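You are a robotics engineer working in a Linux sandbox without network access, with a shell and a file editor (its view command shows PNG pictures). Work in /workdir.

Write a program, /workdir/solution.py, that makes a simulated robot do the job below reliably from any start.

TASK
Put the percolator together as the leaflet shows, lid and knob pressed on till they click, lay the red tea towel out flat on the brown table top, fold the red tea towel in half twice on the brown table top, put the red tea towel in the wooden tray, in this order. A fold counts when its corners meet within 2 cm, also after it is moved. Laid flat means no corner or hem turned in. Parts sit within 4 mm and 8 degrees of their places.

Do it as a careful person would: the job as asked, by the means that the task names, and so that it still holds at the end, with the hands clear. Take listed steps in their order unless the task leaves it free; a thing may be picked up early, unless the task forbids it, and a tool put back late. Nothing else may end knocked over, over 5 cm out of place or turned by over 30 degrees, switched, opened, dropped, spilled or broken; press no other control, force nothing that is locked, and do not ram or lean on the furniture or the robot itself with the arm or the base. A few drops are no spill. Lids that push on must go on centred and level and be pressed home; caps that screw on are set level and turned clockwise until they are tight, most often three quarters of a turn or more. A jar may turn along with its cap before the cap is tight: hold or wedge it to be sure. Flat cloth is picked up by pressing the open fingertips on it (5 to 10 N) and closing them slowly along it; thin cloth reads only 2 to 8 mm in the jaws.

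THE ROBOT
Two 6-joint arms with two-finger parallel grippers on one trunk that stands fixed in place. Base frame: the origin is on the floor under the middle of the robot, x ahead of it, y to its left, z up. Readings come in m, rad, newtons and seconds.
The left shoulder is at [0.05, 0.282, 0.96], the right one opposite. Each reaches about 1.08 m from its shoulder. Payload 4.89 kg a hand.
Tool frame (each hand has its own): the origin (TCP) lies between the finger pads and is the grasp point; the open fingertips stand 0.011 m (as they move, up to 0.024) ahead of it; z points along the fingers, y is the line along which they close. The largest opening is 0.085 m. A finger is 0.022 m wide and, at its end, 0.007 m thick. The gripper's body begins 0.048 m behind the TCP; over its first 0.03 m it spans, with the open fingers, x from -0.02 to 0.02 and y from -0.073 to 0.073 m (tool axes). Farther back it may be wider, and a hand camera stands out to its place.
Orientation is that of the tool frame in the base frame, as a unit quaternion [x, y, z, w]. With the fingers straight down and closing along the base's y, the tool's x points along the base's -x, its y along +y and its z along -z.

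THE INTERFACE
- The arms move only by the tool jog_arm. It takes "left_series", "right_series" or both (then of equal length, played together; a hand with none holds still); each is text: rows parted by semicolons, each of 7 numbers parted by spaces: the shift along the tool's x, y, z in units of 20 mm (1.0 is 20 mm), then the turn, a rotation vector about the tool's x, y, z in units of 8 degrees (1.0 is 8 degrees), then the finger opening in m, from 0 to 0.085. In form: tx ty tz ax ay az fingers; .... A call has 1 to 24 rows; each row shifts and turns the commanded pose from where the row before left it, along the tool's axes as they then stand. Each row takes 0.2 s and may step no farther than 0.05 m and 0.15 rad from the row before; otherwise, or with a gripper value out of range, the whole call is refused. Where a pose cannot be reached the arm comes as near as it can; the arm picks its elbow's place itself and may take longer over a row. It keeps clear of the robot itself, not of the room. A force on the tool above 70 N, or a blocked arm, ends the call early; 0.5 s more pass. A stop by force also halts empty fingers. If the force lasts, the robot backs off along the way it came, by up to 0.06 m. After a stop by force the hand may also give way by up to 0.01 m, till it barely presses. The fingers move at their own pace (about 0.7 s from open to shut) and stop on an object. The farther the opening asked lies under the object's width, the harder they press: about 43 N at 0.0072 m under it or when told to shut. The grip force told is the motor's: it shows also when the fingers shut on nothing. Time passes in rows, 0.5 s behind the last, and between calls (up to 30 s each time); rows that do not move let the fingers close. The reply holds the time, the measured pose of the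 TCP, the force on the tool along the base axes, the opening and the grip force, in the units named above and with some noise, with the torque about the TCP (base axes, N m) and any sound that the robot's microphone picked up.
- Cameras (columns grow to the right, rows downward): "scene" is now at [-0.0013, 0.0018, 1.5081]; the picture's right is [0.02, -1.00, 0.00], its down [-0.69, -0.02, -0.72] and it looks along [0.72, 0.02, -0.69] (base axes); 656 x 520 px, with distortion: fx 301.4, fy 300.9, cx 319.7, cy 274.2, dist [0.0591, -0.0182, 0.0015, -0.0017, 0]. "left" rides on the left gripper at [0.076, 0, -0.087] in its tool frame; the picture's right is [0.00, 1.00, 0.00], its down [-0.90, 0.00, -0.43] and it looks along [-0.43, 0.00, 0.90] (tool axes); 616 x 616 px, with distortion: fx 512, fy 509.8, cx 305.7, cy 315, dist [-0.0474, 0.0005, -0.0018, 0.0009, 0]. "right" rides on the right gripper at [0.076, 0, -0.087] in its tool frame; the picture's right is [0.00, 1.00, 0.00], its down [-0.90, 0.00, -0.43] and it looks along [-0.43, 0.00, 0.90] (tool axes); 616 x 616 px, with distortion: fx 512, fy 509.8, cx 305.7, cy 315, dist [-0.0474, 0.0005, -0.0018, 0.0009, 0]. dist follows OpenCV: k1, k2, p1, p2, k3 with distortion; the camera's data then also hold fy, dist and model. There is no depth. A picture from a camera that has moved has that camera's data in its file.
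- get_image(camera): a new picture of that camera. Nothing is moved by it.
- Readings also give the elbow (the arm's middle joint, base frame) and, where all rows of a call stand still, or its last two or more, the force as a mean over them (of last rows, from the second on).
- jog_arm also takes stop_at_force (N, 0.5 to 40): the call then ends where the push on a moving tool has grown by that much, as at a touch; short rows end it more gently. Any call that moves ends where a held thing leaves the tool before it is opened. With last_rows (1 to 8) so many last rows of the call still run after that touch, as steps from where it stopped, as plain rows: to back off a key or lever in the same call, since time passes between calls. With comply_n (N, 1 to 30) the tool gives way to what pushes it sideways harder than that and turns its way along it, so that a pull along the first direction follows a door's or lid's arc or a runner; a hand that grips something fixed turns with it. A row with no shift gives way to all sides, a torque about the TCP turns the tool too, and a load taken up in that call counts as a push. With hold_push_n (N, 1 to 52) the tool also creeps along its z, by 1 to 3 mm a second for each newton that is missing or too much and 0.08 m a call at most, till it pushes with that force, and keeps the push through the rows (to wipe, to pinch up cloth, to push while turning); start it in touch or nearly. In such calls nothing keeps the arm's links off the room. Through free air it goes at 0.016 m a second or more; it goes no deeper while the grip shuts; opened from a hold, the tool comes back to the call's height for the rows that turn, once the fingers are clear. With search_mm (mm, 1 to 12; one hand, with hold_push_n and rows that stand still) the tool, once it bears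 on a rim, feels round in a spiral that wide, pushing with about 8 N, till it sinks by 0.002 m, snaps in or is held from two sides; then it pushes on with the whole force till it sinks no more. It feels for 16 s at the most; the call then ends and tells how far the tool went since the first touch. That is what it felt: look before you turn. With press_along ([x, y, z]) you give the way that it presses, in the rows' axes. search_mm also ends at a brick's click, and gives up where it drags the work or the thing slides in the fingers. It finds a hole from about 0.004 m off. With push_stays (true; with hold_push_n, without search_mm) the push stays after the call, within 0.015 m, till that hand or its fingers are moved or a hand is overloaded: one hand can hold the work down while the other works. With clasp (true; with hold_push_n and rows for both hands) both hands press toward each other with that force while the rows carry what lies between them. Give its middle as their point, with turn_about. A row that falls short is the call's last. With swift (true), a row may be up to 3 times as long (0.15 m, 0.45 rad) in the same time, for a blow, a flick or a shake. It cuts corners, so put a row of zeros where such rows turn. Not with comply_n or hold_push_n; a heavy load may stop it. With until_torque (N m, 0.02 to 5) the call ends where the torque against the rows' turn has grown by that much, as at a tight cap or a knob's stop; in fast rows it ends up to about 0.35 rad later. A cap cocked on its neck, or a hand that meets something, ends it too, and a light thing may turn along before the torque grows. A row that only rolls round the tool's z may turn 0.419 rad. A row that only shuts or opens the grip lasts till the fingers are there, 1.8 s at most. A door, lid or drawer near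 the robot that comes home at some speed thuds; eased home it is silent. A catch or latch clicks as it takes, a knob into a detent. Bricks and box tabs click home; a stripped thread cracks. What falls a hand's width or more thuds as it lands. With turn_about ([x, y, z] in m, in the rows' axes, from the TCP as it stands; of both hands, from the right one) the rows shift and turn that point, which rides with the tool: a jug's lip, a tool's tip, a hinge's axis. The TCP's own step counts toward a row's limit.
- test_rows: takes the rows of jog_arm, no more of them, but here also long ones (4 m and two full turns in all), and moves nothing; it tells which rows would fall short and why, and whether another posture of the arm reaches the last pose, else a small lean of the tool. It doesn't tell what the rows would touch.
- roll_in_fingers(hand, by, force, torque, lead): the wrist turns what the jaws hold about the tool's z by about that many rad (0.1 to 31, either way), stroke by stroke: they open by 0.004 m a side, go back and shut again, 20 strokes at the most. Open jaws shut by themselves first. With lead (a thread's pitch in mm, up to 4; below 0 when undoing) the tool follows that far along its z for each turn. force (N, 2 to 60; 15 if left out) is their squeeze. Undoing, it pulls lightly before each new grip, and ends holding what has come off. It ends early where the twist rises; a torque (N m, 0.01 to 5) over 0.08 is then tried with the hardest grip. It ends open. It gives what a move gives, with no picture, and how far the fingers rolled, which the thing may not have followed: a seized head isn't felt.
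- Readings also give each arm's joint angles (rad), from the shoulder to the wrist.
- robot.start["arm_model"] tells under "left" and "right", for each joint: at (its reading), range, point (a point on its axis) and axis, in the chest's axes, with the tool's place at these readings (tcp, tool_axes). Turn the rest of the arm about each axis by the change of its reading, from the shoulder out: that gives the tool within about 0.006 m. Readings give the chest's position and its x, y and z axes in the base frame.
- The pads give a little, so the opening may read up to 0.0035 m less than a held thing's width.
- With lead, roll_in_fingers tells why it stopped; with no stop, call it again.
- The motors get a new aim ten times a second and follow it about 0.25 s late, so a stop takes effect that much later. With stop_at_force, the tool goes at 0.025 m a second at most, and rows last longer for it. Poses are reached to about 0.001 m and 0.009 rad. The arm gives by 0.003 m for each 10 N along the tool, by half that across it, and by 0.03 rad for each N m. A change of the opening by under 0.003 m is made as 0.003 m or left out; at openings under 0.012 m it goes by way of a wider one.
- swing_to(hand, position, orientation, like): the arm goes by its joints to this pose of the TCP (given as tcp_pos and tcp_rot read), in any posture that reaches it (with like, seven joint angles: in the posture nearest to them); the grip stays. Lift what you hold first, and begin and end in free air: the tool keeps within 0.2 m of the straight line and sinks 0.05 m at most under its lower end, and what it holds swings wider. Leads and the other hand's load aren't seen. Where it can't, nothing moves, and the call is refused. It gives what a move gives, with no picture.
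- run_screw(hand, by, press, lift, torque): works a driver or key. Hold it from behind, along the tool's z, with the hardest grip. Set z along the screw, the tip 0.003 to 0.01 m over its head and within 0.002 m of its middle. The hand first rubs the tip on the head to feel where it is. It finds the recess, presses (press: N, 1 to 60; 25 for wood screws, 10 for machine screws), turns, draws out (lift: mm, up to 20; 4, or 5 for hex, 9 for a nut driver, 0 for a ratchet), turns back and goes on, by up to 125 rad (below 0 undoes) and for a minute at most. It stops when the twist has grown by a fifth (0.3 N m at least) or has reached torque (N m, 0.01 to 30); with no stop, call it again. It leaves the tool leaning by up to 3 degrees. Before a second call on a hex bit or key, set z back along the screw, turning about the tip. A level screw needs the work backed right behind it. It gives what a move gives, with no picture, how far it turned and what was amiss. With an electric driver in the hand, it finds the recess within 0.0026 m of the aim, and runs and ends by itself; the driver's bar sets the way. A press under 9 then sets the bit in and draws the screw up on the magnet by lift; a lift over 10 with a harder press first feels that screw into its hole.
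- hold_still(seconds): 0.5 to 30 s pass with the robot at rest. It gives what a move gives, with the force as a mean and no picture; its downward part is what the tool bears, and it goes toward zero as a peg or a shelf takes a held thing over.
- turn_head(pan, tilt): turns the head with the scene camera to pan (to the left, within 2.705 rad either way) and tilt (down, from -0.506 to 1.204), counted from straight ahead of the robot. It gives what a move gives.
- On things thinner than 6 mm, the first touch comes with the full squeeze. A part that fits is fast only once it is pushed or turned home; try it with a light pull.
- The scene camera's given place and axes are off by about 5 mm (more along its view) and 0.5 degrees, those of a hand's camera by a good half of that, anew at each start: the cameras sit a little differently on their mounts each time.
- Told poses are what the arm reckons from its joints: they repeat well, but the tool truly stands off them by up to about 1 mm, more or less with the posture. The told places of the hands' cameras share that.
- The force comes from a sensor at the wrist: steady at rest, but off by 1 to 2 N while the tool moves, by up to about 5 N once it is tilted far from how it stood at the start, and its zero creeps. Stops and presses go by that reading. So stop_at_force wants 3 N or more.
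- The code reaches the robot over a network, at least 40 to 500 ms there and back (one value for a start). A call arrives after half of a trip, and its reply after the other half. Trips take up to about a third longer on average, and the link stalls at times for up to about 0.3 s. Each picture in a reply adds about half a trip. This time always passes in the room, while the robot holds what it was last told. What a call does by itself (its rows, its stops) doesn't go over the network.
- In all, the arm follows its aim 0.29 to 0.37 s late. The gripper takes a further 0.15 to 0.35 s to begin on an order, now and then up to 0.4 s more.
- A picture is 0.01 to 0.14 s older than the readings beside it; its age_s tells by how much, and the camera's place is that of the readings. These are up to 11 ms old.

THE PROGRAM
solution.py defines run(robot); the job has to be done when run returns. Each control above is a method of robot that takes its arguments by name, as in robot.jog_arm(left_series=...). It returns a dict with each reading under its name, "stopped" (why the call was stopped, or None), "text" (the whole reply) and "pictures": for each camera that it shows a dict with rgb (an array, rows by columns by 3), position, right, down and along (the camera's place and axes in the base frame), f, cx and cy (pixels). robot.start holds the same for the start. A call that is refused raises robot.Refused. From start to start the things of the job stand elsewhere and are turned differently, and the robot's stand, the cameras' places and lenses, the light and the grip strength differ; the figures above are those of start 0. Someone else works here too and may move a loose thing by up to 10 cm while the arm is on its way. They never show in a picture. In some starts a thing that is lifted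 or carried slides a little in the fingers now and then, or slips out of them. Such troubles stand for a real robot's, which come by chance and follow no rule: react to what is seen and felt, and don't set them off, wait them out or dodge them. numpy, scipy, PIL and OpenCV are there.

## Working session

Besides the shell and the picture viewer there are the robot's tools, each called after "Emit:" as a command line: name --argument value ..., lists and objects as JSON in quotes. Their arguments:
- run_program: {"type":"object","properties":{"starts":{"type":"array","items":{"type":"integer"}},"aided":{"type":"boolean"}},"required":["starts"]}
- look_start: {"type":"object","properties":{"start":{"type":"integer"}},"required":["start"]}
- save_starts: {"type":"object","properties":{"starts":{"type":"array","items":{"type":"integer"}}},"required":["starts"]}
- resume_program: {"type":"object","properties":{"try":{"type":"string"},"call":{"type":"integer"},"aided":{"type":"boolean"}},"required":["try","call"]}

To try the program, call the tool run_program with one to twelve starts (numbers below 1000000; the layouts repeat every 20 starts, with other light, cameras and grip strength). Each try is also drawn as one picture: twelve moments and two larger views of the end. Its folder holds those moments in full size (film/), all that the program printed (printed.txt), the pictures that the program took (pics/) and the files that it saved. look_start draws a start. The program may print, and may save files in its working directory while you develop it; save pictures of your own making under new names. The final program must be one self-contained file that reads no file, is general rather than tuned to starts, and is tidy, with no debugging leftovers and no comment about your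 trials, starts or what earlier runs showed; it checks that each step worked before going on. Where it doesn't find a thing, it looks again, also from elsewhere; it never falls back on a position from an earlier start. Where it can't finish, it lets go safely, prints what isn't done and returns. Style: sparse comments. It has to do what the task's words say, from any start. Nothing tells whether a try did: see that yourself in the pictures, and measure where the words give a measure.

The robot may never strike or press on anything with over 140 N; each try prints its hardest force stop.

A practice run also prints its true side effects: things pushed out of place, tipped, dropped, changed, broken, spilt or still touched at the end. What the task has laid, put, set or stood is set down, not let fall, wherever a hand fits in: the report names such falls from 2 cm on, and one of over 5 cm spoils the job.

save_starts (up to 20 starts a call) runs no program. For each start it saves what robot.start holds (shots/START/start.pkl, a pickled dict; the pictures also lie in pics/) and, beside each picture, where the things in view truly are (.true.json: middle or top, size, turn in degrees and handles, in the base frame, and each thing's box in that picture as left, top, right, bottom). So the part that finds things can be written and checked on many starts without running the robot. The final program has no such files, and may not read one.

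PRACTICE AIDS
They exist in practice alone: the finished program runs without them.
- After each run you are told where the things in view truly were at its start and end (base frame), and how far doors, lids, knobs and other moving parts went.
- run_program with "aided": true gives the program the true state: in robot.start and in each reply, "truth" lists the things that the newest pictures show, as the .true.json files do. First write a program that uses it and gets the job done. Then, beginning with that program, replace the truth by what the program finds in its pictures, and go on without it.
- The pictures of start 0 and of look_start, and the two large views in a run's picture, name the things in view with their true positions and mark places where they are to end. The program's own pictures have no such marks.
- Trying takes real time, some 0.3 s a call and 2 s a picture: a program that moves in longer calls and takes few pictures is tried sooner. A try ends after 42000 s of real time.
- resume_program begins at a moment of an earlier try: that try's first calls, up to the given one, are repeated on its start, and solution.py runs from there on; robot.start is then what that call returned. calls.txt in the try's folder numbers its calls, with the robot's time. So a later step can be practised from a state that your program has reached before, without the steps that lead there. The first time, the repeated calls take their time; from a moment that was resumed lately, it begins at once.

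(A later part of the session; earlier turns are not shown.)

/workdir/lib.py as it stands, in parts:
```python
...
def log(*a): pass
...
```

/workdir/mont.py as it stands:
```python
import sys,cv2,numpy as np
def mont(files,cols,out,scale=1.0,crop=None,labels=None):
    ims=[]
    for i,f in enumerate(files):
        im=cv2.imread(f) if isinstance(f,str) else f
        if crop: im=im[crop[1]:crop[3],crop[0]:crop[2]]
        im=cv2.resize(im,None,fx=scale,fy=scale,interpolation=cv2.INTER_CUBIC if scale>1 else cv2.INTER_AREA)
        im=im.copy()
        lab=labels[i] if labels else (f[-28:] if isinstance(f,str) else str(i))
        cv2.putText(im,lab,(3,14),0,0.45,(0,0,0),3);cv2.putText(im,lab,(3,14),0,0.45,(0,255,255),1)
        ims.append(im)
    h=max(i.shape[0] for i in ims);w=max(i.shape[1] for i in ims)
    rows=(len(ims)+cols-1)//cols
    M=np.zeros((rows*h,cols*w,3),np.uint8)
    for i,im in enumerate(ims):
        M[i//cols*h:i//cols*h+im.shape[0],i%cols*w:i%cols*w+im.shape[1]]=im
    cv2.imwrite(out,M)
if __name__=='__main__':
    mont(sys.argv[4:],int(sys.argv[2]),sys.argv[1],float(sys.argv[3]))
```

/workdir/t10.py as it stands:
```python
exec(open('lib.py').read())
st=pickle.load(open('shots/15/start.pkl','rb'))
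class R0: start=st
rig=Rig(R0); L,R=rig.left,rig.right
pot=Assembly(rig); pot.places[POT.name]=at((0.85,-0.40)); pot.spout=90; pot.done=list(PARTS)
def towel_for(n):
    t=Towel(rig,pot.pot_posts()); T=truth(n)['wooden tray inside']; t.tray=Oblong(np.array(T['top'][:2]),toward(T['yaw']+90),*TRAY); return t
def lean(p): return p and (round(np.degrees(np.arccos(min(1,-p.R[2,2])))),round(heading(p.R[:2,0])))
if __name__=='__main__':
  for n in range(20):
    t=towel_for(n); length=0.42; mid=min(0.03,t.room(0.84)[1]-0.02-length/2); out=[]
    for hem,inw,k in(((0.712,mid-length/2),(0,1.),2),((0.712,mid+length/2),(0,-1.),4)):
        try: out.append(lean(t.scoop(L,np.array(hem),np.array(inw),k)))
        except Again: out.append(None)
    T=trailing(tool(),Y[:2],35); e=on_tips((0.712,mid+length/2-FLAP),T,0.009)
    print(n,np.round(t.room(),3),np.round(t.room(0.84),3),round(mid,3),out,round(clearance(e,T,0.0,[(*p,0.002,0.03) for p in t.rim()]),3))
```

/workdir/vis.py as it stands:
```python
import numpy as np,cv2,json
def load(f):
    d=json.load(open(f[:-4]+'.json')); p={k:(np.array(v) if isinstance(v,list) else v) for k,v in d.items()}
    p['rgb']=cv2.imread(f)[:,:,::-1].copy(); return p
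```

```bash
cd /workdir && cat src/h_job.py
```

```text
# Spreading, folding and putting away the towel

AWAY, BACK, LEFT, RIGHT = X[:2], -X[:2], Y[:2], -Y[:2]
PATIENCE = 2000


def sidelong(y, yaw, camera_side):
    """The pose with the shut fingertips one over the other at the table's edge."""
    R = tool(yaw, 72, -90 * camera_side)
    return at((FRONT - 0.003 - 0.011 * abs(toward(yaw)[1]), y), 0.004) - R[:, 2] * tip_ahead(0), R


class Towel(ClothHands):
    def __init__(self, rig, posts):
        super().__init__(rig, posts)
        self.hem_side, self.doubted, self.depth = {}, [], 0
        self.laid_flat, self.ironed, self.poor_lays = False, False, 0

    def at_corner(self, hand, tip, other):
        """A pinch across that hem of the corner which runs most nearly toward the other place."""
        for hem in sorted(tip.edges, key=lambda edge: edge @ (tip.at - other)):
            inward = left_of(hem) * np.sign(left_of(hem) @ (tip.edges[0] + tip.edges[1]))
            along = 0.02 + 0.04 / np.tan(np.radians(np.clip(tip.angle, 45, 90)))
            pinch = self.aim(hand, tip.at + along * hem + (INSET + SPAN) * inward, SPAN / 2 * inward, (-hem, hem))
            if pinch:
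                self.hem_side[hand] = np.sign(pinch.R[:2, 0] @ hem)
                return pinch

    def worth(self, tip):
        return tip.score - 0.5 * sum(norm(tip.at - place) < 0.06 for place in self.doubted)

    def take(self, pinches, sight):
        if not self.pinch(pinches, sight, 10):
            self.doubted += [p.spot - 2 * p.sweep for hand, p in pinches.items() if hand not in self.holders]
            self.let_go([hand for hand in pinches if len(pinches) == 2 or hand not in self.holders])
            raise Again("the pinch took nothing")

    def trail(self):
        """Hangs the towel from one hand and draws it down to that hand's side, so that the farthest corner trails."""
        hand = self.holders[0]
        lo, hi = self.room(0.85)
        first, last = (max(lo, -0.25), min(hi - 0.01, 0.2))[::hand.side]
        self.fly({})
        rise, top = (hand.leaning(at(xy, height), tool()) for xy, height in (((0.78, (hand.pos[1] + first) / 2), 0.34), ((0.76, first), 0.49)))
        self.carry({hand: [hand.leaning(hand.pos + UP * 0.06, hand.R), rise, top]})
        self.rig.wait()
        SCENE("hung", [hand])
        self.carry({hand: [hand.leaning(at((0.765, first + 0.12 * (last - first)), 0.42), tool()),
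                           (at((0.75, last - 0.04 * hand.side), 0.08), tool()), (at((0.745, last), 0.045),)]}, speed=0.15)
        self.centre, self.doubted, self.laid_flat, self.poor_lays = np.array([0.77, (first + last) / 2]), [], False, 0

    def drag(self, sight):
        """Takes the heap where it lies thick and hangs it out."""
        depth = cv2.distanceTransform(sight.mask.astype(np.uint8), cv2.DIST_L2, 3)
        spots = on_plan(np.argwhere(depth > min(0.6 * depth.max(), 28))[::60, ::-1])
        for spot in sorted(spots, key=lambda p: 0.2 * sum(norm(p - q) < 0.04 for q in self.doubted) - norm(p - sight.centre)):
            for hand in sorted(self.hands, key=lambda h: -h.side * spot[1]):
                p = self.aim(hand, spot, np.zeros(2), [-toward(hand.bearing(spot))], 0.06)
                if p:
                    self.doubted.append(spot)
                    self.fly({hand: (on_tips(spot, p.R, 0.07, p.span), p.R, p.span)})
                    hand.feel(on_tips(spot, p.R, 0, p.span), force=6)
                    hand.grip(0)
                    SHOT("heap", [hand])
                    if hand.width > HOLDS:
                        self.holders = [hand]
                        self.trail()
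                    return self.let_go([hand])
        raise Trouble("the towel is out of reach")

    def hang_wide(self, x, way, run, height, lean):
        """Hangs the towel taut between the hands; gives the ends and the tools' axes for its lay, and its span."""
        lo, hi = self.room()
        middle, gap = min(max(0, lo + 0.2), hi - 0.2), min(norm(self.rig.left.pos - self.rig.right.pos) - 0.01, 0.32)
        upright = {hand: facing((0, -hand.side * self.hem_side[hand])) for hand in self.hands}
        self.hang({hand: np.array([x, middle + hand.side * gap / 2]) for hand in self.hands}, upright, way, run, height, lean)
        gap = self.stretch()
        self.centre = np.array([0.77, middle])
        return {hand: np.array([x, middle + hand.side * min(gap, 0.4) / 2]) for hand in self.hands}, upright, gap

    def lay_away(self):
        """Draws the towel up over the table's edge, so that its free corners come to lie flat and near."""
        left, right = self.hands
        ends, upright, gap = self.hang_wide(0.895, AWAY, 0.335, 0.29, 0)
        if gap < 0.25:
            self.let_go(self.holders[:1])
            return self.trail()
        for hand, end in ends.items():
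            R = trailing(upright[hand], AWAY, -20)
            while abs(end[1]) > 0.1 and clearance(on_tips(end, R, 0.02), R, 0.035, self.obstacles()) < 0.012:
                end[1] -= 0.005 * hand.side
        self.sweep(ends, upright, AWAY, [(0.325, 0.12, 10), (0.25, 0.055, 10), (0.045, 0.04, 0), (0, 0.02, -20)])
        mask, redness = cloth_mask(*plan_of(self.rig.scene()))
        covered = mask[on_plan_box((0.69, ends[right][1] + 0.01), (0.83, ends[left][1] - 0.01))].mean()
        upper = on_plan_box((0.75, ends[right][1] + 0.07), (0.88, ends[left][1] - 0.07))
        weave = weave_of(slope_of(redness)[upper][cv2.erode(mask.astype(np.uint8), disk(4))[upper] > 0])
        log("covered", round(covered, 2), np.round(weave, 2), TRUTH("red tea towel"))
        self.doubted, self.laid_flat, self.ironed = [end + AWAY * 0.02 for end in ends.values()], False, False
        self.poor_lays = self.poor_lays + 1 if covered < 0.4 else 0
        thicker = max(self.hands, key=lambda hand: hand.width)
        if gap < 0.395 and covered > 0.6:
            loose = self.hands
        elif self.poor_lays and thicker.width > 0.0037:
            loose = [thicker]
        elif self.poor_lays > 1:
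            loose = self.holders[:1]
        else:
            # Held by a diagonal, it lies double: the hand that stays is the one to which the upper layer's long hem runs.
            loose = [left if weave.imag < 0 else right]
        self.let_go(loose, AWAY)
        if self.poor_lays > 1:
            self.trail()

    def lay_flat(self):
        ends, upright, _ = self.hang_wide(0.7, BACK, 0.24, 0.26, 30)
        self.sweep(ends, upright, BACK, [(0.22, 0.225, 30), (0.03, 0.045, 0), (0, 0.028, -20)])
        self.sweep(ends, upright, BACK, [(0, 0.004, -20)], 0.05)
        self.stroke_off(ends, upright, BACK)
        self.doubted, self.laid_flat, self.ironed = [end + BACK * 0.045 for end in ends.values()], True, False

    def take_hem(self, sight):
        """Takes a towel that lies mostly open by the better of its long hems, and lays it anew; False if it can't."""
        tips = four_corners(sight)
        if not tips:
            return False
        near, far = tips[:2], tips[2:]
        if share_shown(sight) > 0.93:
            self.doubted = []
        clean = not self.laid_flat and min(map(self.worth, near)) > -0.15 and norm(near[0].at - near[1].at) > LENGTH - 0.045
        # Laid away by its near hem it is turned over, so that what was tucked under comes to lie on top.
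        for pair in (near, far) if clean or self.ironed else sorted((near, far), key=lambda pair: -min(map(self.worth, pair))):
            pinches = {hand: self.at_corner(hand, tip, other.at) for hand, tip, other in zip(self.hands, pair, pair[::-1])}
            if all(pinches.values()):
                log("== hem", pair is near, clean, [(t.at, round(t.score, 2)) for t in tips])
                self.take(pinches, sight)
                self.lay_flat() if clean and pair is near else self.lay_away()
                return True
        return False

    def iron_corners(self, sight):
        """Strokes out the corners that are turned in, once after each lay; False if there is nothing to stroke."""
        corners = [] if self.ironed else turned_in(sight, self.laid_flat or share_shown(sight) > 0.94)
        for edge, out in corners:
            self.ironed = True
            self.iron(edge, out)
        return bool(corners)

    def take_first(self, sight):
        for tip in sorted(sight.tips, key=self.worth, reverse=True):
            for hand in sorted(self.hands, key=lambda h: -h.side * tip.at[1]):
                pinch = self.worth(tip) > -0.1 and self.at_corner(hand, tip, tip.at - Y[:2] * hand.side)
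                if pinch:
                    log("== first", tip.at)
                    self.take({hand: pinch}, sight)
                    self.trail()
                    return True
        return False

    def take_second(self, sight):
        """Takes a corner with the free hand, if it can the one at the other end of the long hem."""
        hand, held = self.free[0], self.holders[0].pos[:2]
        blunt = blunt_tip(sight, LEFT * hand.side + BACK * 1.6 * (held[0] > 0.82))
        tips = [tip for tip in sight.tips + [blunt] if (tip.at - held)[1] * hand.side > 0.2]
        farthest = norm(points_of(sight.mask) - held).max()

        def worth(tip):
            return self.worth(tip) + 0.4 * (0.28 < norm(tip.at - held) < farthest - 0.025) - 0.6 * (norm(tip.at - held) < 0.27)

        for tip in sorted(tips, key=worth, reverse=True):
            pinch = worth(tip) > -0.6 and self.at_corner(hand, tip, held)
            if pinch:
                log("== second", tip.at, round(tip.score, 2), round(norm(tip.at - held), 3), round(farthest, 3))
                self.take({hand: pinch}, sight)
                self.lay_away()
                return True
        return False

    def recover(self):
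        """Brings the towel down if a hand holds it in the air."""
        if len(self.holders) == 2:
            self.let_go(self.holders[:1])
        if self.holders and self.holders[0].pos[2] > TABLE + 0.07:
            self.trail()

    def spread(self):
        """Takes the towel by one corner after another till it lies flat; gives what shows of it then."""
        while self.rig.reply["time"] < PATIENCE:
            try:
                self.recover()
                sight = self.survey()
                if self.holders:
                    if not self.take_second(sight):
                        self.let_go(self.holders)
                elif lies_flat(sight):
                    return sight
                elif not (self.iron_corners(sight) or self.take_hem(sight) or self.take_first(sight)):
                    self.drag(sight)
            except Again as why:
                log("AGAIN", why)
        raise Trouble("the towel does not lie flat")

    def pinch_up(self, pinches, sight):
        if not all(pinches.values()):
            raise Again("the towel is out of reach")
        for push in (7, 10, 10):
            if self.pinch({hand: p for hand, p in pinches.items() if hand not in self.holders}, sight, push):
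                return
        raise Again("the pinch took nothing")

    def lane(self):
        """The y along which the towel is folded."""
        return min(-0.02, self.room(0.9)[1] - 0.17)

    def fold_across(self, sight):
        """Lifts the towel by the middles of its long hems and draws the hanging halves up over the table's edge."""
        near, far = midline(sight.mask)
        line, drop = unit(far - near), LENGTH / 2 - SPAN / 2
        self.pinch_up({hand: self.aim(hand, spot, np.zeros(2), [-line], leans=leans) for hand, spot, leans
                       in zip(self.hands, (near + 0.026 * line, far - 0.026 * line), ([25], [0, 10, 20, 25]))}, sight)
        ridge = np.array([FRONT + 0.025 + drop, self.lane()])
        ends = {hand: ridge + hand.side * LEFT * (norm(far - near) / 2 - 0.026) for hand in self.hands}
        upright = {hand: turn(UP, -90 - heading(line)) @ hand.R for hand in self.hands}
        self.hang(ends, upright, AWAY, drop + 0.067, drop + 0.035, 15)
        self.sweep(ends, upright, AWAY, [(drop + 0.06, 0.08, 25), (drop - 0.02, 0.035, 25), (0.05, 0.018, 15), (0, 0.008, 10)], 0.1)
        self.let_go(self.hands, AWAY, 0.024)
        self.centre = ridge - AWAY * drop / 2

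    def steer(self, sight, first, last, push=4):
        """Presses the open fingertips on the towel at one place and yaw, and leads it along to another."""
        hand, (start, yaw), (end, final) = self.rig.left, first, last
        shares = np.r_[[0] * 5, np.linspace(0, 1, 4 + int(max(norm(end - start) / 0.007, abs(final - yaw) / 4))), 1]
        poses = [(start + (end - start) * s, tool(yaw + (final - yaw) * s)) for s in shares]
        with suppress(Again):
            self.come_down({hand: Pinch(start, np.zeros(2), tool(yaw), 0.075, 0)}, sight)
            self.rig.play({hand: [(on_tips(xy, R, 0.007, 0.075), R, 0.075) for xy, R in poses]}, hold_push_n=push)
            SHOT("stroked", [hand])
            hand.shift(UP * 0.05, speed=0.08)
            self.centre = sight.centre + end - start
        return self.survey()

    def swivel(self, sight, way):
        """Turns the folded towel to the left or right till its longer sides point away from the robot."""
        for _ in range(4):
            shape = oblong(sight.mask)
            angle = way * ((45 - way * heading(shape.along)) % 180 - 45)
            log("swivel?", angle)
            if abs(angle) < 12:
                return sight
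            goal = np.array([FRONT + 0.03 + shape.length / 2, self.lane()])
            sight = self.steer(sight, (sight.centre, -angle / 2), (goal, angle / 2), 8)
        raise Again("the towel does not come round")

    def check_fold(self, sight, length, width):
        if not is_folded(sight, length, width):
            raise Again("the fold is not true")
        self.depth = max(norm(np.subtract(*midline(sight.mask))), length)
        return sight

    def tug(self, sight, overhang):
        """Draws the folded towel along till it lies square and stands out over the table's edge; gives what shows of it then."""
        for _ in range(4):
            near, far = midline(sight.mask)
            line = unit(far - near)
            edge, goal = far - self.depth * line, FRONT - overhang
            log("edge?", edge, heading(line))
            if abs(edge[0] - goal) < 0.004 and abs(heading(line)) < 2.5 and abs(edge[1] - self.lane()) < 0.03:
                return sight
            ahead = max(0.052, FRONT + 0.02 - edge[0]) if goal < edge[0] else self.depth - 0.04
            last = np.array([goal + ahead - 0.002 * (goal < edge[0]), self.lane()])
            sight = self.steer(sight, (edge + ahead * line, heading(line)), (last, 0))
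        raise Again("the towel does not come along")

    def take_edge(self, places):
        """Takes all the layers by their faces where they stand out over the table's edge; the lower fingers rise along its front."""
        rows = {}
        for hand, (y, yaw, camera_side) in places.items():
            (pos, R), ahead = sidelong(y, yaw, camera_side), flat3(toward(yaw))
            rows[hand] = [(pos + 0.9 * ahead * (tip_ahead(0) - tip_ahead(w) + 0.15 * w) - UP * 0.07 * w, R, w) for w in np.linspace(OPEN, 0, 10)]
        self.fly({hand: (path[0][0] + [-0.05, 0, 0.06], *path[0][1:]) for hand, path in rows.items()})
        self.rig.glide({hand: [(path[0][0] - X * 0.05,)] for hand, path in rows.items()}, speed=0.1)
        self.rig.glide({hand: [path[0]] for hand, path in rows.items()}, speed=0.025, ease=0, stop_at_force=4)
        SHOT("round", rows)
        self.rig.play(rows)
        self.rig.play({hand: path[-1:] for hand, path in rows.items()})
        SHOT("gripped", rows)
        self.holders = list(rows)
        if min(hand.width for hand in rows) < HOLDS:
            self.let_go(self.holders, width=0.02)
            raise Again("the edge was missed")

    def fold_over(self, sight):
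        """Takes the doubled towel by its near corners, draws it closer, and turns them over onto the far ones."""
        near, far = midline(sight.mask)
        line = unit(far - near)
        left, (middle, half) = left_of(line), span_at(sight.mask, near, line, 0.015)
        self.take_edge({hand: (middle[1] + hand.side * (half - 0.024), heading(line) - 22 * hand.side, hand.side) for hand in self.hands})
        pull = line * (FRONT + 0.032 + self.depth / 2 - far[0])
        self.lead({hand: [(hand.pos + [*pull, 0.014], turn(Y, 12) @ hand.R)] for hand in self.hands}, 0.08)
        SCENE("drawn", self.hands)
        routes = {hand: [] for hand in self.hands}
        for hand in self.hands:
            tips = (hand.pos + hand.R[:, 2] * tip_ahead(0))[:2]
            radius = (far + pull - tips) @ line - self.depth / 2
            for angle in range(15, 181, 15):
                (across, up), share = toward(angle), angle / 180
                R = turn(flat3(left), 95 * toward(angle / 2)[1]) @ hand.R
                place = at(tips + line * (radius * (1 - across) - 0.026 * share ** 1.5), 0.014 + 0.62 * radius * up + 0.014 * share)
                routes[hand].append((place - R[:, 2] * tip_ahead(0), R))
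        self.lead(routes, 0.08)
        self.rig.wait()
        guesses = {hand: middle + far - near + pull + hand.side * half * left for hand in self.hands}
        errors = {hand: corner_near(hand.look(), guess, line, hand.side * left) - guess for hand, guess in guesses.items()}
        log("turned", [(hand.pos, round(hand.width * 1000, 1)) for hand in self.hands], TRUTH("red tea towel"), list(guesses.values()), list(errors.values()))
        aside = left * (errors[self.rig.left] @ left + 0.003)
        self.lead({hand: [(hand.pos + [*(aside + line * (error @ line + 0.018)), -0.012],)] for hand, error in errors.items()}, 0.03)
        self.let_go(self.hands, -line, 0.026)
        self.centre = np.array([FRONT + 0.1, middle[1]])

    def stow(self, sight):
        """Takes the folded towel where its four corners meet, and lays it in the tray along its diagonal."""
        hand, slant = self.rig.left, 33
        middle, half = span_at(sight.mask, midline(sight.mask)[0], AWAY, 0.02)
        self.take_edge({hand: (middle[1] + half - 0.026, -slant, -1)})
        way = toward(180 - slant)
        hanging = facing(left_of(way))
        self.carry({hand: [(hand.pos + [0.005, 0, 0.04],), (hand.pos + [0.07, -0.04, 0.17], trailing(hanging, way, 55)),
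                           (hand.pos + [0.12, -0.06, 0.26], trailing(hanging, way, 35))]}, speed=0.1)
        SCENE("raised", [hand])
        for _ in range(3):
            along = self.tray.along * np.sign(self.tray.along[0])
            way = toward(heading(along) + 180 - slant)
            ends, upright = {hand: self.tray.centre - 0.077 * along + 0.045 * left_of(along)}, {hand: facing(left_of(way))}
            self.hang(ends, upright, way, 0.225, 0.27, 35)
            if not self.tray_has_moved():
                break
        self.sweep(ends, upright, way, [(0.225, 0.22, 35), (0.165, 0.16, 35), (0.075, 0.11, 35)], 0.08)
        SCENE("drawn", [hand])
        self.sweep(ends, upright, way, [(0.025, 0.055, 35), (0, 0.024, 35)], 0.08)
        self.let_go([hand], width=0.016)
        self.centre = self.tray.centre

    def is_stowed(self):
        sight = see_towel([self.find_tray()], 0.012)
        if sight is None:
            return False
        points = points_of(sight.mask) - self.tray.centre
        reach = np.abs(points @ np.array([self.tray.along, left_of(self.tray.along)]).T).max(0)
        log("stowed?", reach)
        return is_folded(sight, LENGTH / 2, WIDTH / 2, 0.008) and (reach < np.array(TRAY) / 2 + 0.005).all()

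    def put_down(self):
        self.recover()
        self.let_go(self.holders)

    def run(self):
        for _ in range(4):
            try:
                self.put_down()
                self.find_tray()
                self.fold_across(self.spread())
                self.fold_over(self.tug(self.check_fold(self.swivel(self.survey(), -1), WIDTH, LENGTH / 2), 0.024))
                sight = self.tug(self.check_fold(self.swivel(self.survey(), 1), LENGTH / 2, WIDTH / 2), 0.03)
                self.find_tray()
                self.stow(sight)
                if self.is_stowed():
                    return
            except Again as why:
                log("AGAIN (whole)", why)
        raise Trouble("the towel does not lie folded in the tray")
```

```bash
cd /workdir && cat dev/dbg.py dev/drop.py dev/r2.py full.sh; cat t42.py | head -50
```

```text
np.set_printoptions(precision=4, suppress=True, linewidth=200)
_log = open('log.txt', 'w')
_state = {}
def log(*a): print('%5.1f' % _state.get('time', 0), *a, file=_log, flush=True)
_N={'pot':'percolator pot','pump stem':'pump stem','basket':'grounds basket','spreader disc':'spreader disc','lid':'percolator lid','knob':'lid knob'}
def TRUTH(s):
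    t=_state.get('truth',{}).get(_N.get(getattr(s,'name',None),s))
    return t and {k:t[k] for k in(('own_corners','lies_open','top_z') if 'own_corners' in t else ('centre','tilt','foot_top_z')) if k in t}
CAP=9e9
class Cap(Exception): pass
class Spy:
    def __init__(s, robot): s._r=robot; s.start=robot.start; s.Refused=robot.Refused; s.n=0
    def __getattr__(s, k):
        f=getattr(s._r,k)
        def g(**kw):
            if _state.get('time',0)>CAP: raise Cap()
            r=f(**kw); s.n+=1
            if 'time' in r: _state['time']=r['time']
            for t in r.get('truth') or []: _state.setdefault('truth',{})[t['name']]=t
            if k=='get_image': log('  pic',s.n,kw['camera'])
            else:
                ex=[l[:160] for l in r['text'].split('\n') if l and not l.startswith(('left_','right_','time','chest','head','left joints','right joints'))]
                if ex: log('  !!',s.n,ex)
            return r
        return g
def SHOT(what, hands):
    for h in hands: h.look()
    log(what, [(h.pos, round(h.width * 1000, 1), h.force.round(0)) for h in hands], TRUTH("red tea towel"), MEET())
def SCENE(what, hands):
    hands=list(hands); hands[0].rig.scene()
    log(what, [(h.pos, round(h.width * 1000, 1)) for h in hands], TRUTH("red tea towel"), MEET())
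def MEET():
    t=TRUTH("red tea towel")
    if not t: return ''
    k=np.array(t['own_corners']); d=norm(k[:,None]-k)[np.triu_indices(4,1)]
    return 'MEET %s'%np.sort(d*1000).round().astype(int) if d.min()<0.04 else ''
def SPANS(sight):
    near, far = midline(sight.mask); line = unit(far - near); side = left_of(line); mid = (near + far) / 2
    w = [2 * span_at(sight.mask, p, line, a)[1] for p, a in ((near, 0.025), (mid, 0), (far, -0.025))]
    d = [2 * span_at(sight.mask, mid, side, a)[1] for a in (w[1] / 2 - 0.028, 0, 0.028 - w[1] / 2)]
    return 'W', np.round(np.array(w) * 1000), 'D', np.round(np.array(d) * 1000)

# dev only: emulated drops
class Dropper(Assembly):
    def __init__(s, rig):
        super().__init__(rig)
        s.rng = np.random.default_rng(int(abs(rig.right.pos[0] * 1e4) + abs(rig.right.pos[1] * 1e7)) + SEED)
        s.todo = {STEM.name} | set(s.rng.choice([p.name for p in PARTS[1:]], OTHERS, replace=False))
    def insert(s, job, R, held):
        hand, shape, rng = s.hand, job.shape, s.rng
        if shape.name not in s.todo: return super().insert(job, R, held)
        s.todo.remove(shape.name)
        pot = s.places[POT.name]; others = [p for p in PARTS if p is not shape and p not in s.done]
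        kind = 'pot' if rng.uniform() < (0.17 if shape is STEM else 0.5) or shape is KNOB and rng.uniform() < 0.5 else 'table'
        if kind == 'pot':
            off = toward(rng.uniform(0, 360)) * rng.uniform(0.004, 0.012)
            pos = pot + np.r_[off, max(job.entry, 0.125) + (0.02 if shape is not STEM else -0.06)] - R @ held.foot
            s.travel(pos, R, height=0.3)
        elif shape is STEM:
            h = rng.uniform(0, 360); T = turn(flat3(left_of(toward(h))), 50)
            way = T @ tool(h, 25); way = T @ hand.R
            pos = at(s.places[shape.name], 0.03) - way @ held.foot
            hand.shift(UP * 0.05)
            for k in range(12):
                if hand.reaches((pos, way)) and clearance(pos, way, 0.05, s.posts(STEM) + [(FRONT + 50, 0, 50, 0)]) > 0.01: break
                h += 37; way = turn(flat3(left_of(toward(h))), 50) @ hand.R; pos = at(s.places[shape.name], 0.03) - way @ held.foot
            hand.move((pos + UP * 0.03, way), (pos,))
        elif others:
            o = others[-2] if len(others) > 1 else others[0]
            d = unit(s.places[shape.name] - s.places[o.name])
            pos = s.places[o.name] + d * (o.radius + shape.radius - rng.uniform(0.006, 0.016)) + UP * 0.045
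            R = tool(hand.bearing(pos), np.degrees(np.arccos(-hand.R[2, 2])))
            s.travel(pos - R @ held.foot, R, height=0.3)
        else:
            hand.move((hand.pos + UP * 0.12, turn(Y, -25) @ hand.R))
        hand.grip(job.grip + 0.02); s.rig.wait(2)
        hand.shift(UP * 0.03); hand.look()
        log('DROPPED', shape.name, kind, TRUTH(shape))
        return False
def run(robot):
    rig = Rig(Spy(robot)); a = Dropper(rig)
    try:
        a.find(POT, *PARTS)
        for job in JOBS[:UPTO]:
            log("==", job.shape.name); a.fit(job); a.done.append(job.shape); log('fitted', TRUTH(job.shape))
        print('Done.')
    except (Trouble, Cap) as why:
        print('Stopped', repr(why)); log('STOP', repr(why))
_run=run
def run(robot):
    try: _run(Spy(robot))
    except Cap: print('CAP')
#!/bin/bash
# full.sh CAP : dev build of the whole program
cd /workdir; cat src/[a-z]_*.py dev/dbg.py dev/r2.py > solution.py; echo "CAP=${1:-900}" >> solution.py; python3 -m pyflakes solution.py 2>/dev/null; python3 -c "import ast;ast.parse(open('solution.py').read())"
exec(open('t10.py').read().split("if __name__")[0])
print(R.chain.range, R.chain.used, R.chain.point, R.chain.axis)
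q0=R.reading("joint angles")[R.chain.used]
for x in (0.65,0.75,0.85):
  for yaw in (0,30,-30):
    q=q0.copy(); out=[]
    for lean in range(0,131,5):
        k=R.chain.solve(at((x,-0.3),0.085),tool(yaw,lean),q)
        if k is None: break
        q=k
    print(x,yaw,lean,q.round(2))
```

```bash
cd /workdir && cp -r src src_old15 && cat t40.py big.py lib.py t41.py && ls runs | tail -14 && ls runs/044_start204/ && grep -n "pic\|fallen\|examine\|locate" runs/044_start204/log.txt | sed -n '20,80p' | cut -c1-200
```

```text
# t40.py RUN PART n n,n n : find_fallen on pictures
from lib import *
import re
run,part=sys.argv[1],sys.argv[2]
shape={'stem':FALLEN_STEM,'basket':BASKET,'disc':DISC,'lid':LID,'knob':KNOB}[part]
seat=camera_seat(load('runs/%s/pics/000_right.png'%run))
places={}
for l in open('runs/%s/log.txt'%run):
    if '== ' in l: break
    m=re.search(r'locate (.*) None \[ *(\S+) +(\S+) .*\] (\S+)',l)
    if m and float(m.group(4))>0.63: places[m.group(1)]=(float(m.group(2)),float(m.group(3)))
posts=[(*places[s.name],s.radius,s.top) for s in PARTS+[POT] if s.name!=shape.name]
ims=[];labs=[]
for ns in sys.argv[3:]:
    vs=[hand_view(load('runs/%s/pics/%03d_right.png'%(run,int(n))),seat,0.085) for n in ns.split(',')]
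    t=time.time()
    if len(vs)==1: p=find_fallen(vs,shape,(0.61,1.0),(-0.55,0.12),(0,0.004),posts); last=p if p.share>0.55 else globals().get('last')
    else: p=find_fallen(vs,shape,*(last.foot[:2,None]+[-0.02,0.02]),(0,0.015))
    print(ns,p.foot,p.axis,'tilt %.0f'%np.degrees(np.arccos(p.axis[2])),'share %.2f'%p.share,'%.1fs'%(time.time()-t))
    for v in vs:
      if p.share:
        uv=v.project(edges_of(shape,p.foot,p.axis,v.pos)[0]); c=np.clip(uv.mean(0).astype(int),110,506)
        im=cv2.resize(v.rgb[:,:,::-1],None,fx=2,fy=2,interpolation=cv2.INTER_CUBIC); dots(im,uv,2)
        ims.append(im[2*c[1]-220:2*c[1]+220,2*c[0]-220:2*c[0]+220]); labs.append('%s %.2f'%(ns,p.share))
mont(ims,5,'v/a.png',0.7,labels=labs)
# big.py RUN n n n ... : pictures at a larger size
import sys,glob
from mont import mont
import cv2
fs=[glob.glob('runs/%s/pics/%03d_*.png'%(sys.argv[1],int(n)))[0] for n in sys.argv[2:]]
cols=2 if len(fs) in(2,4) else 3
mont([cv2.resize(cv2.imread(f),(616,616)) for f in fs],cols,'v/a.png',min(1.25,1500/cols/616),labels=[f.split('/')[-1][:-4] for f in fs])
import glob,pickle,time,sys,os,json
for f in sorted(glob.glob('/workdir/src/[a-y]_*.py')): exec(compile(open(f).read(),f,'exec'))
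def log(*a): pass
from vis import load; from mont import mont; from truthlib import truth
np.set_printoptions(precision=4, suppress=True, linewidth=170)
def dots(im,uv,s,col=(0,0,255),r=1):
    for p in uv.reshape(-1,2): cv2.circle(im,tuple(((p+.5)*s-.5).round().astype(int)),r,col,-1)
# kinematic check of plan_standing over places and headings
exec(open('fake.py').read().split("if __name__=='__main__':\n  for n")[0])
import json
names={'percolator pot':'pot','pump stem':'pump stem','grounds basket':'basket','spreader disc':'spreader disc','percolator lid':'lid','lid knob':'knob'}
ok=bad=0; rng=np.random.default_rng(1); leans=[]
for n in map(int,sys.argv[1:]):
    d=json.load(open('shots/%d/pics/000_scene.true.json'%n)); d=d if isinstance(d,list) else d['things']
    for k in range(6):
        f=Fake(); f.taut=1; rig.robot=f; rig.reply=f.r; L.asked=R.asked=OPEN
        A=Assembly(rig)
        for t in d:
            if t['name'] in names: A.places[names[t['name']]]=at(t['centre'])
            if t['name']=='percolator pot': A.spout=t['yaw']
        f.posts=A.posts(STEM)+[(FRONT+50,0,50,0)]
        while 1:
            h=rng.uniform(0,360); axis=np.r_[toward(h)*np.sin(1.752),np.cos(1.752)]; foot=at(A.places['pump stem'][:2]+rng.normal(size=2)*0.025,0.0246)
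            if all(norm((foot+s*axis)[:2]-p[:2])>p[2]+r for p in A.posts(STEM) for s,r in((0,0.02),(0.06,0.01),(0.116,0.004))) and 0.61<(foot+0.116*axis)[0]<1.03: break
        A.fallen=Pose(foot,axis,1); t0=time.time(); got=[]
        globals()['log']=lambda *a: got.append(a)
        try:
            for it in range(3):
                if A.right_stem(JOBS[0]): break
                A.fallen=[g for g in got if g[0]=='right'][-1][5]
            A.travel(at(A.places['pump stem'],0.16),A.plan(JOBS[0],A.places['pump stem'],UP)[0]); ok+=it<2
            if it or f.bad: print(n,foot[:2].round(2),round(h),it,[(g[2].round(),g[3].round(2),g[4].round()) for g in got if g[0]=='right'][:1],f.low[0],len(f.bad),f.bad[:1],'%.1fs'%(time.time()-t0))
        except Trouble as e: bad+=1; print(n,foot[:2].round(2),round(h),'FAIL',it,'%.1fs'%(time.time()-t0))
print(ok,bad)
043_start146
043_start147
044_start200
044_start201
044_start202
044_start203
044_start204
044_start205
044_start206
044_start207
044_start208
044_start209
044_start210
044_start211
calls.txt
film
film.png
log.txt
pics
printed.txt
solution.py
23: 39.1   pic 26 right
24: 39.1 examine pump stem [ 0.7792 -0.1822  0.7415] [ 0.0021 -0.0082  1.    ] 0 0.73 {'centre': [0.78, -0.184, 0.798], 'tilt': 0, 'foot_top_z': [0.74, 0.856]}
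25: 45.8   pic 28 right
26: 45.8 locate pump stem 0.02 [ 0.7793 -0.1826  0.7402] 0.84
28: 53.6   pic 33 right
30: 53.6 locate pot 0.012 [ 0.9141 -0.1976  0.7403] 0.95
33: 62.9   pic 39 right
37: 66.2   pic 41 right
38: 66.2 locate basket 0.02 [ 0.6806 -0.1515  0.7408] 1.0
40: 81.0   pic 49 right
42: 85.3   pic 52 right
43: 85.3 locate basket None [ 0.8474 -0.2709  0.7401] 0.92
44: 88.3   pic 54 right
45: 90.4   pic 56 right
46: 90.4 examine basket [ 0.8475 -0.271   0.7402] [-0.0015  0.0045  1.    ] 0 0.96 {'centre': [0.848, -0.273, 0.759], 'tilt': 0, 'foot_top_z': [0.74, 0.778]}
47: 98.7   pic 58 right
48: 98.7 locate basket 0.02 [ 0.8472 -0.2709  0.7409] 0.94
51:109.7   pic 65 right
52:109.7 locate basket None [ 0.7812 -0.0684  0.74  ] 0.32
53:109.7 fallen? [ 0.7897 -0.1016  0.7594] [-0.348   0.4019  0.847 ] 0.21
54:114.3   pic 67 right
55:114.3 locate basket None [ 0.7767 -0.0706  0.74  ] 0.31
56:114.3 fallen? [ 0.7495 -0.0927  0.7577] [0.4712 0.0478 0.8807] 0.23
57:118.9   pic 69 right
58:118.9 locate basket None [ 1.0461 -0.4205  0.74  ] 0.17
59:118.9 fallen? [ 0.8637 -0.2614  0.753 ] [-0.3974 -0.2087  0.8936] 0.09
60:124.0   pic 71 right
61:124.0 locate basket None [ 0.7788 -0.0683  0.74  ] 0.27
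62:124.0 fallen? [0.8698 0.1071 0.754 ] [-0.3628 -0.3072  0.8798] 0.29
63:128.8   pic 73 right
64:128.8 locate basket None [0.9075 0.1261 0.74  ] 0.32
65:128.8 fallen? [ 0.7525 -0.0724  0.7553] [0.3565 0.165  0.9196] 0.18
66:134.0   pic 75 right
67:134.0 locate basket None [0.9727 0.0988 0.74  ] 0.21
68:134.0 fallen? [0.8889 0.1156 0.7577] [-0.3798 -0.3166  0.8692] 0.2
69:140.8   pic 77 right
70:140.8 locate basket None [ 0.8648 -0.263   0.74  ] 0.22
71:140.8 fallen? [ 0.8599 -0.2629  0.7514] [-0.1382 -0.2864  0.9481] 0.25
72:145.7   pic 79 right
73:145.7 locate basket None [ 0.8637 -0.2555  0.74  ] 0.16
74:145.7 fallen? [ 0.8644 -0.2598  0.7565] [-0.3481 -0.4278  0.8342] 0.16
75:151.7   pic 81 right
76:151.7 locate basket None [ 0.7758 -0.0758  0.74  ] 0.25
77:151.7 fallen? [ 0.7704 -0.096   0.7563] [0.0712 0.5082 0.8583] 0.14
78:158.0   pic 83 right
80:160.4   pic 85 right
81:162.4   pic 87 right
82:162.4 examine basket [ 0.9338 -0.1799  0.8615] [ 0.3978 -0.2134  0.8923] 27 0.15 {'centre': [0.857, -0.268, 0.769], 'tilt': 90, 'foot_top_z': [0.729, 0.809]}
```

```bash
cd /workdir && for r in runs/04[234]_start*; do echo -n "$r "; grep -ih "leaflet" $r/*.txt | head -2 | cut -c1-200 | tr '\n' ' '; echo; done; python3 - <<'E'
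import json,glob
for s in (6,7,8,9):
    for f in sorted(glob.glob(f'shots/{s}/**/*.true.json',recursive=True))[:3]:
        d=json.load(open(f)); d=d if isinstance(d,list) else d.get('things',d)
        print(f,[ (t['name'],t.get('centre')) for t in d if 'leaf' in t['name']])
E
```

```text
runs/042_start124 
runs/042_start125 
runs/042_start126 
runs/042_start127 
runs/042_start128 
runs/042_start129 
runs/042_start130 
runs/042_start131 
runs/042_start132 
runs/042_start133 
runs/042_start134 
runs/042_start135 
runs/043_start136 
runs/043_start137 
runs/043_start138 
runs/043_start139 
runs/043_start140 
runs/043_start141 
runs/043_start142 
runs/043_start143 
runs/043_start144 
runs/043_start145 
runs/043_start146 
runs/043_start147 
runs/044_start200 
runs/044_start201 
runs/044_start202 
runs/044_start203 
runs/044_start204 
runs/044_start205 
runs/044_start206 
runs/044_start207 
runs/044_start208 
runs/044_start209 
runs/044_start210 
runs/044_start211 
shots/6/pics/000_left.true.json []
shots/6/pics/000_right.true.json []
shots/6/pics/000_scene.true.json []
shots/7/pics/000_left.true.json []
shots/7/pics/000_right.true.json []
shots/7/pics/000_scene.true.json []
shots/8/pics/000_left.true.json []
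shots/8/pics/000_right.true.json []
shots/8/pics/000_scene.true.json []
shots/9/pics/000_left.true.json []
shots/9/pics/000_right.true.json []
shots/9/pics/000_scene.true.json []
```

```bash
cd /workdir && python3 - <<'E'
from mont import mont
import cv2,glob
L=[('044_start204',65),('044_start204',67),('044_start204',77),('044_start200',121),('044_start200',123),('044_start207',123),('044_start207',125),('044_start204',54),('044_start204',56)]
mont([cv2.imread(glob.glob('runs/%s/pics/%03d_*.png'%l)[0]) for l in L],3,'v/a.png',0.8,labels=['%s %d'%l for l in L])
E
for s in 200 203 206 207; do echo $s; grep -n "knob\|pic" runs/044_start$s/log.txt | grep -A22 DROPPED.knob | cut -c1-190; done
```

```text
200
110:202.7 DROPPED knob table {'centre': [0.958, -0.354, 0.753], 'tilt': 180, 'foot_top_z': [0.74, 0.766]}
111:207.2   pic 119 right
112:207.2 locate knob None [ 0.9597 -0.3567  0.74  ] 0.98
113:209.6   pic 121 right
114:211.4   pic 123 right
115:211.4 examine knob [ 0.9597 -0.3556  0.7433] [-0.0444 -0.0278  0.9986] 3 0.82 {'centre': [0.958, -0.354, 0.753], 'tilt': 180, 'foot_top_z': [0.74, 0.766]}
117:223.7   pic 129 right
123:232.6   pic 136 right
129:241.6   pic 143 right
135:250.5   pic 150 right
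141:259.6   pic 157 right
147:268.5   pic 164 right
153:275.9 STOP Trouble('the knob would not go into its place')
203
93:172.9 DROPPED knob table {'centre': [0.905, -0.092, 0.753], 'tilt': 180, 'foot_top_z': [0.74, 0.766]}
94:176.9   pic 111 right
95:176.9 locate knob None [ 0.9048 -0.0925  0.74  ] 0.76
96:179.0   pic 113 right
97:180.8   pic 115 right
98:180.8 examine knob [ 0.9044 -0.0915  0.7433] [-0.0038 -0.0442  0.999 ] 3 0.78 {'centre': [0.905, -0.092, 0.753], 'tilt': 180, 'foot_top_z': [0.74, 0.766]}
100:197.5   pic 121 right
106:207.8   pic 129 right
112:216.9   pic 136 right
118:226.1   pic 143 right
124:235.4   pic 150 right
130:244.6   pic 157 right
136:252.2 STOP Trouble('the knob would not go into its place')
206
124:281.3 DROPPED knob pot {'centre': [0.826, -0.514, 0.755], 'tilt': 90, 'foot_top_z': [0.736, 0.774]}
125:286.0   pic 133 right
126:286.0 locate knob None [0.9225 0.1878 0.74  ] 0.61
128:291.4   pic 135 right
129:291.4 locate knob None [ 0.8704 -0.1397  0.7399] 0.66
130:294.7   pic 137 right
131:297.2   pic 139 right
132:297.2 examine knob [ 0.8816 -0.1697  0.7573] [-0.5205 -0.0992  0.8481] 32 0.16 {'centre': [0.826, -0.514, 0.755], 'tilt': 90, 'foot_top_z': [0.736, 0.774]}
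133:305.9   pic 141 right
134:305.9 locate knob 0.02 [0. 0. 0.] 0.0
135:313.2   pic 144 right
136:313.2 locate knob None [ 0.8025 -0.2198  0.74  ] 0.67
137:316.5   pic 146 right
138:318.9   pic 148 right
139:318.9 examine knob [0. 0. 0.] [0. 0. 1.] 0 0.0 {'centre': [0.826, -0.514, 0.755], 'tilt': 90, 'foot_top_z': [0.736, 0.774]}
141:325.8   pic 150 right
142:325.8 locate knob 0.02 [0. 0. 0.] 0.0
145:333.1   pic 153 right
146:333.1 locate knob None [ 1.0016 -0.4017  0.74  ] 0.5
149:337.6   pic 155 right
151:340.1   pic 157 right
152:340.1 examine knob [ 0.8634 -0.1552  0.7615] [-0.4281 -0.3749  0.8223] 35 0.27 {'centre': [0.826, -0.514, 0.755], 'tilt': 90, 'foot_top_z': [0.736, 0.774]}
154:346.9   pic 159 right
207
107:222.7 DROPPED knob pot {'centre': [0.958, -0.312, 0.755], 'tilt': 90, 'foot_top_z': [0.74, 0.77]}
108:226.9   pic 121 right
109:226.9 locate knob None [ 1.0164 -0.1757  0.74  ] 0.57
111:232.5   pic 123 right
112:234.9   pic 125 right
113:234.9 examine knob [ 0.9626 -0.3119  0.745 ] [-0.2958  0.0581  0.9535] 18 0.56 {'centre': [0.958, -0.312, 0.755], 'tilt': 90, 'foot_top_z': [0.74, 0.77]}
114:241.8   pic 127 right
115:241.8 locate knob None [ 1.0478 -0.4994  0.74  ] 0.5
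117:246.4   pic 129 right
118:246.4 locate knob None [ 0.9758 -0.0975  0.74  ] 0.59
120:252.0   pic 131 right
121:254.4   pic 133 right
122:254.4 examine knob [ 0.9895 -0.1234  0.752 ] [-0.5177 -0.1457  0.8431] 33 0.16 {'centre': [0.958, -0.312, 0.755], 'tilt': 90, 'foot_top_z': [0.74, 0.77]}
123:259.5   pic 135 right
124:259.5 locate knob None [ 0.982 -0.229  0.74 ] 0.62
126:264.8   pic 137 right
127:267.2   pic 139 right
128:267.2 examine knob [ 0.9888 -0.2414  0.7519] [-0.4441  0.144   0.8843] 28 0.4 {'centre': [0.958, -0.312, 0.755], 'tilt': 90, 'foot_top_z': [0.74, 0.77]}
129:275.2   pic 141 right
130:275.2 locate knob None [ 1.0292 -0.2321  0.7399] 0.53
132:280.1   pic 143 right
133:280.1 locate knob None [ 0.9239 -0.142   0.74  ] 0.42
135:286.0   pic 145 rightTraceback (most recent call last):
  File "<stdin>", line 4, in <module>
IndexError: list index out of range
```

View /workdir/v/a.png

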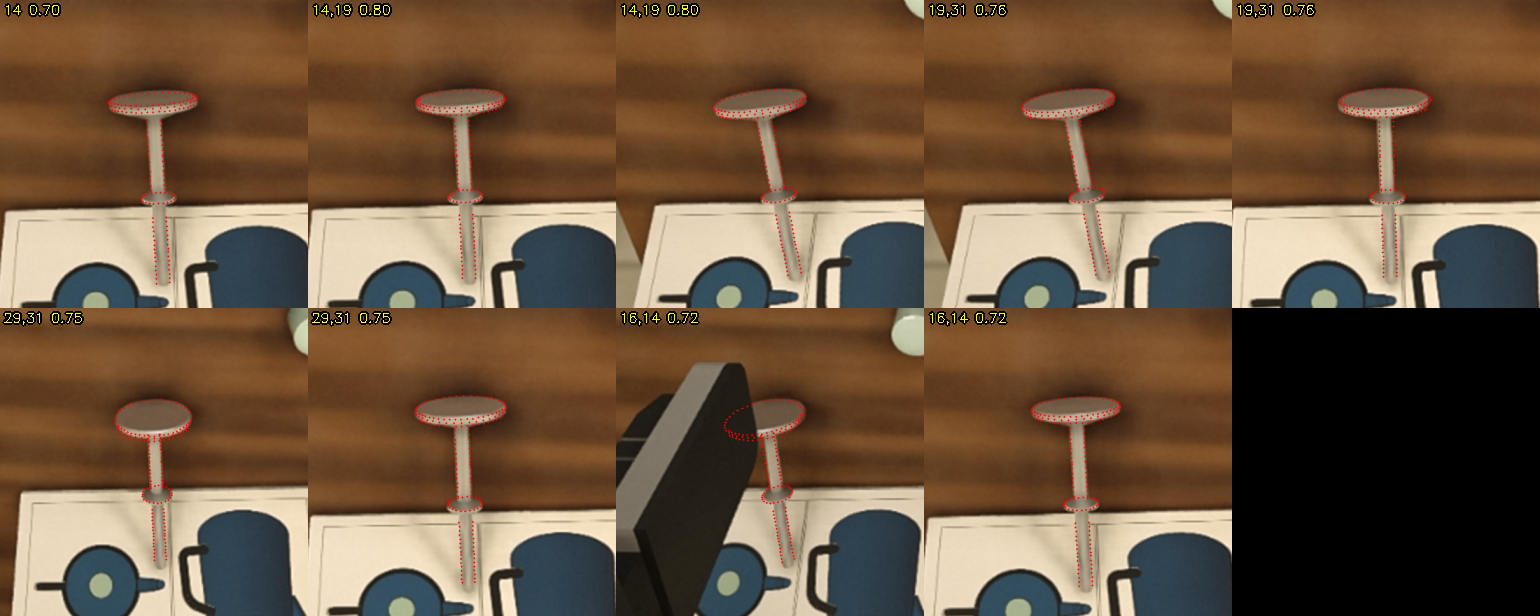

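```bash
cd /workdir && for s in 204 200 207 206; do echo $s; ls runs/044_start$s/pics | grep png | tr '\n' ' '; echo; done
```

```text
204
000_left.png 000_right.png 000_scene.png 002_right.png 005_right.png 007_right.png 010_right.png 012_right.png 024_right.png 027_right.png 030_right.png 032_right.png 035_right.png 041_right.png 049_right.png 051_right.png 062_right.png 065_right.png 068_right.png 070_right.png 073_right.png 081_right.png 084_right.png 086_right.png 089_right.png 091_right.png 094_right.png 096_right.png 099_right.png 101_right.png 104_right.png 106_right.png 108_right.png 
200
000_left.png 000_right.png 000_scene.png 002_right.png 005_right.png 007_right.png 009_right.png 012_right.png 022_right.png 026_right.png 029_right.png 031_right.png 034_right.png 036_right.png 039_right.png 041_right.png 044_right.png 047_right.png 050_right.png 052_right.png 055_right.png 058_right.png 061_right.png 063_right.png 069_right.png 078_right.png 081_right.png 087_right.png 094_right.png 096_right.png 106_right.png 109_right.png 111_right.png 114_right.png 116_right.png 122_right.png 131_right.png 133_right.png 142_right.png 146_right.png 148_right.png 150_right.png 157_right.png 165_right.png 173_right.png 180_right.png 188_right.png 195_right.png 
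207
000_left.png 000_right.png 000_scene.png 002_right.png 005_right.png 016_right.png 020_right.png 023_right.png 025_right.png 033_right.png 040_right.png 042_right.png 049_right.png 056_right.png 059_right.png 065_right.png 073_right.png 076_right.png 085_right.png 089_right.png 092_right.png 094_right.png 097_right.png 099_right.png 102_right.png 104_right.png 107_right.png 109_right.png 112_right.png 114_right.png 116_right.png 123_right.png 135_right.png 137_right.png 146_right.png 149_right.png 152_right.png 154_right.png 156_right.png 159_right.png 161_right.png 163_right.png 166_right.png 168_right.png 170_right.png 173_right.png 175_right.png 177_right.png 180_right.png 182_right.png 184_right.png 186_right.png 189_right.png 191_right.png 193_right.png 195_right.png 197_right.png 
206
000_left.png 000_right.png 000_scene.png 002_right.png 005_right.png 007_right.png 010_right.png 012_right.png 023_right.png 026_right.png 029_right.png 032_right.png 035_right.png 037_right.png 040_right.png 043_right.png 046_right.png 048_right.png 051_right.png 054_right.png 056_right.png 059_right.png 062_right.png 065_right.png 068_right.png 070_right.png 073_right.png 075_right.png 079_right.png 081_right.png 083_right.png 086_right.png 092_right.png 099_right.png 101_right.png 111_right.png 114_right.png 117_right.png 119_right.png 126_right.png 133_right.png 135_right.png 141_right.png 149_right.png 151_right.png 160_right.png 164_right.png 166_right.png 168_right.png 170_right.png 173_right.png 176_right.png 178_right.png 180_right.png 183_right.png 186_right.png 188_right.png 190_right.png 193_right.png 195_right.png 197_right.png 199_right.png 203_right.png 205_right.png 207_right.png 209_right.png 213_right.png 215_right.png 217_right.png 219_right.png 223_right.png 225_right.png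 227_right.png 
```

```bash
cd /workdir && cat >> lib.py <<'E'
def picfile(run,n):
    import re
    ns=[int(m) for m in re.findall(r'  pic (\d+) ',open('runs/%s/log.txt'%run).read())]
    return [f for f in sorted(glob.glob('runs/%s/pics/*.png'%run)) if '/000_' not in f][ns.index(int(n))]
E
python3 - <<'E'
from lib import *
L=[('044_start204',65),('044_start204',67),('044_start204',77),('044_start200',121),('044_start200',123),('044_start207',123),('044_start207',125),('044_start204',54),('044_start204',56)]
mont([cv2.imread(picfile(*l)) for l in L],3,'v/a.png',0.8,labels=['%s %d'%l for l in L])
E
```

```text
(no output)
```

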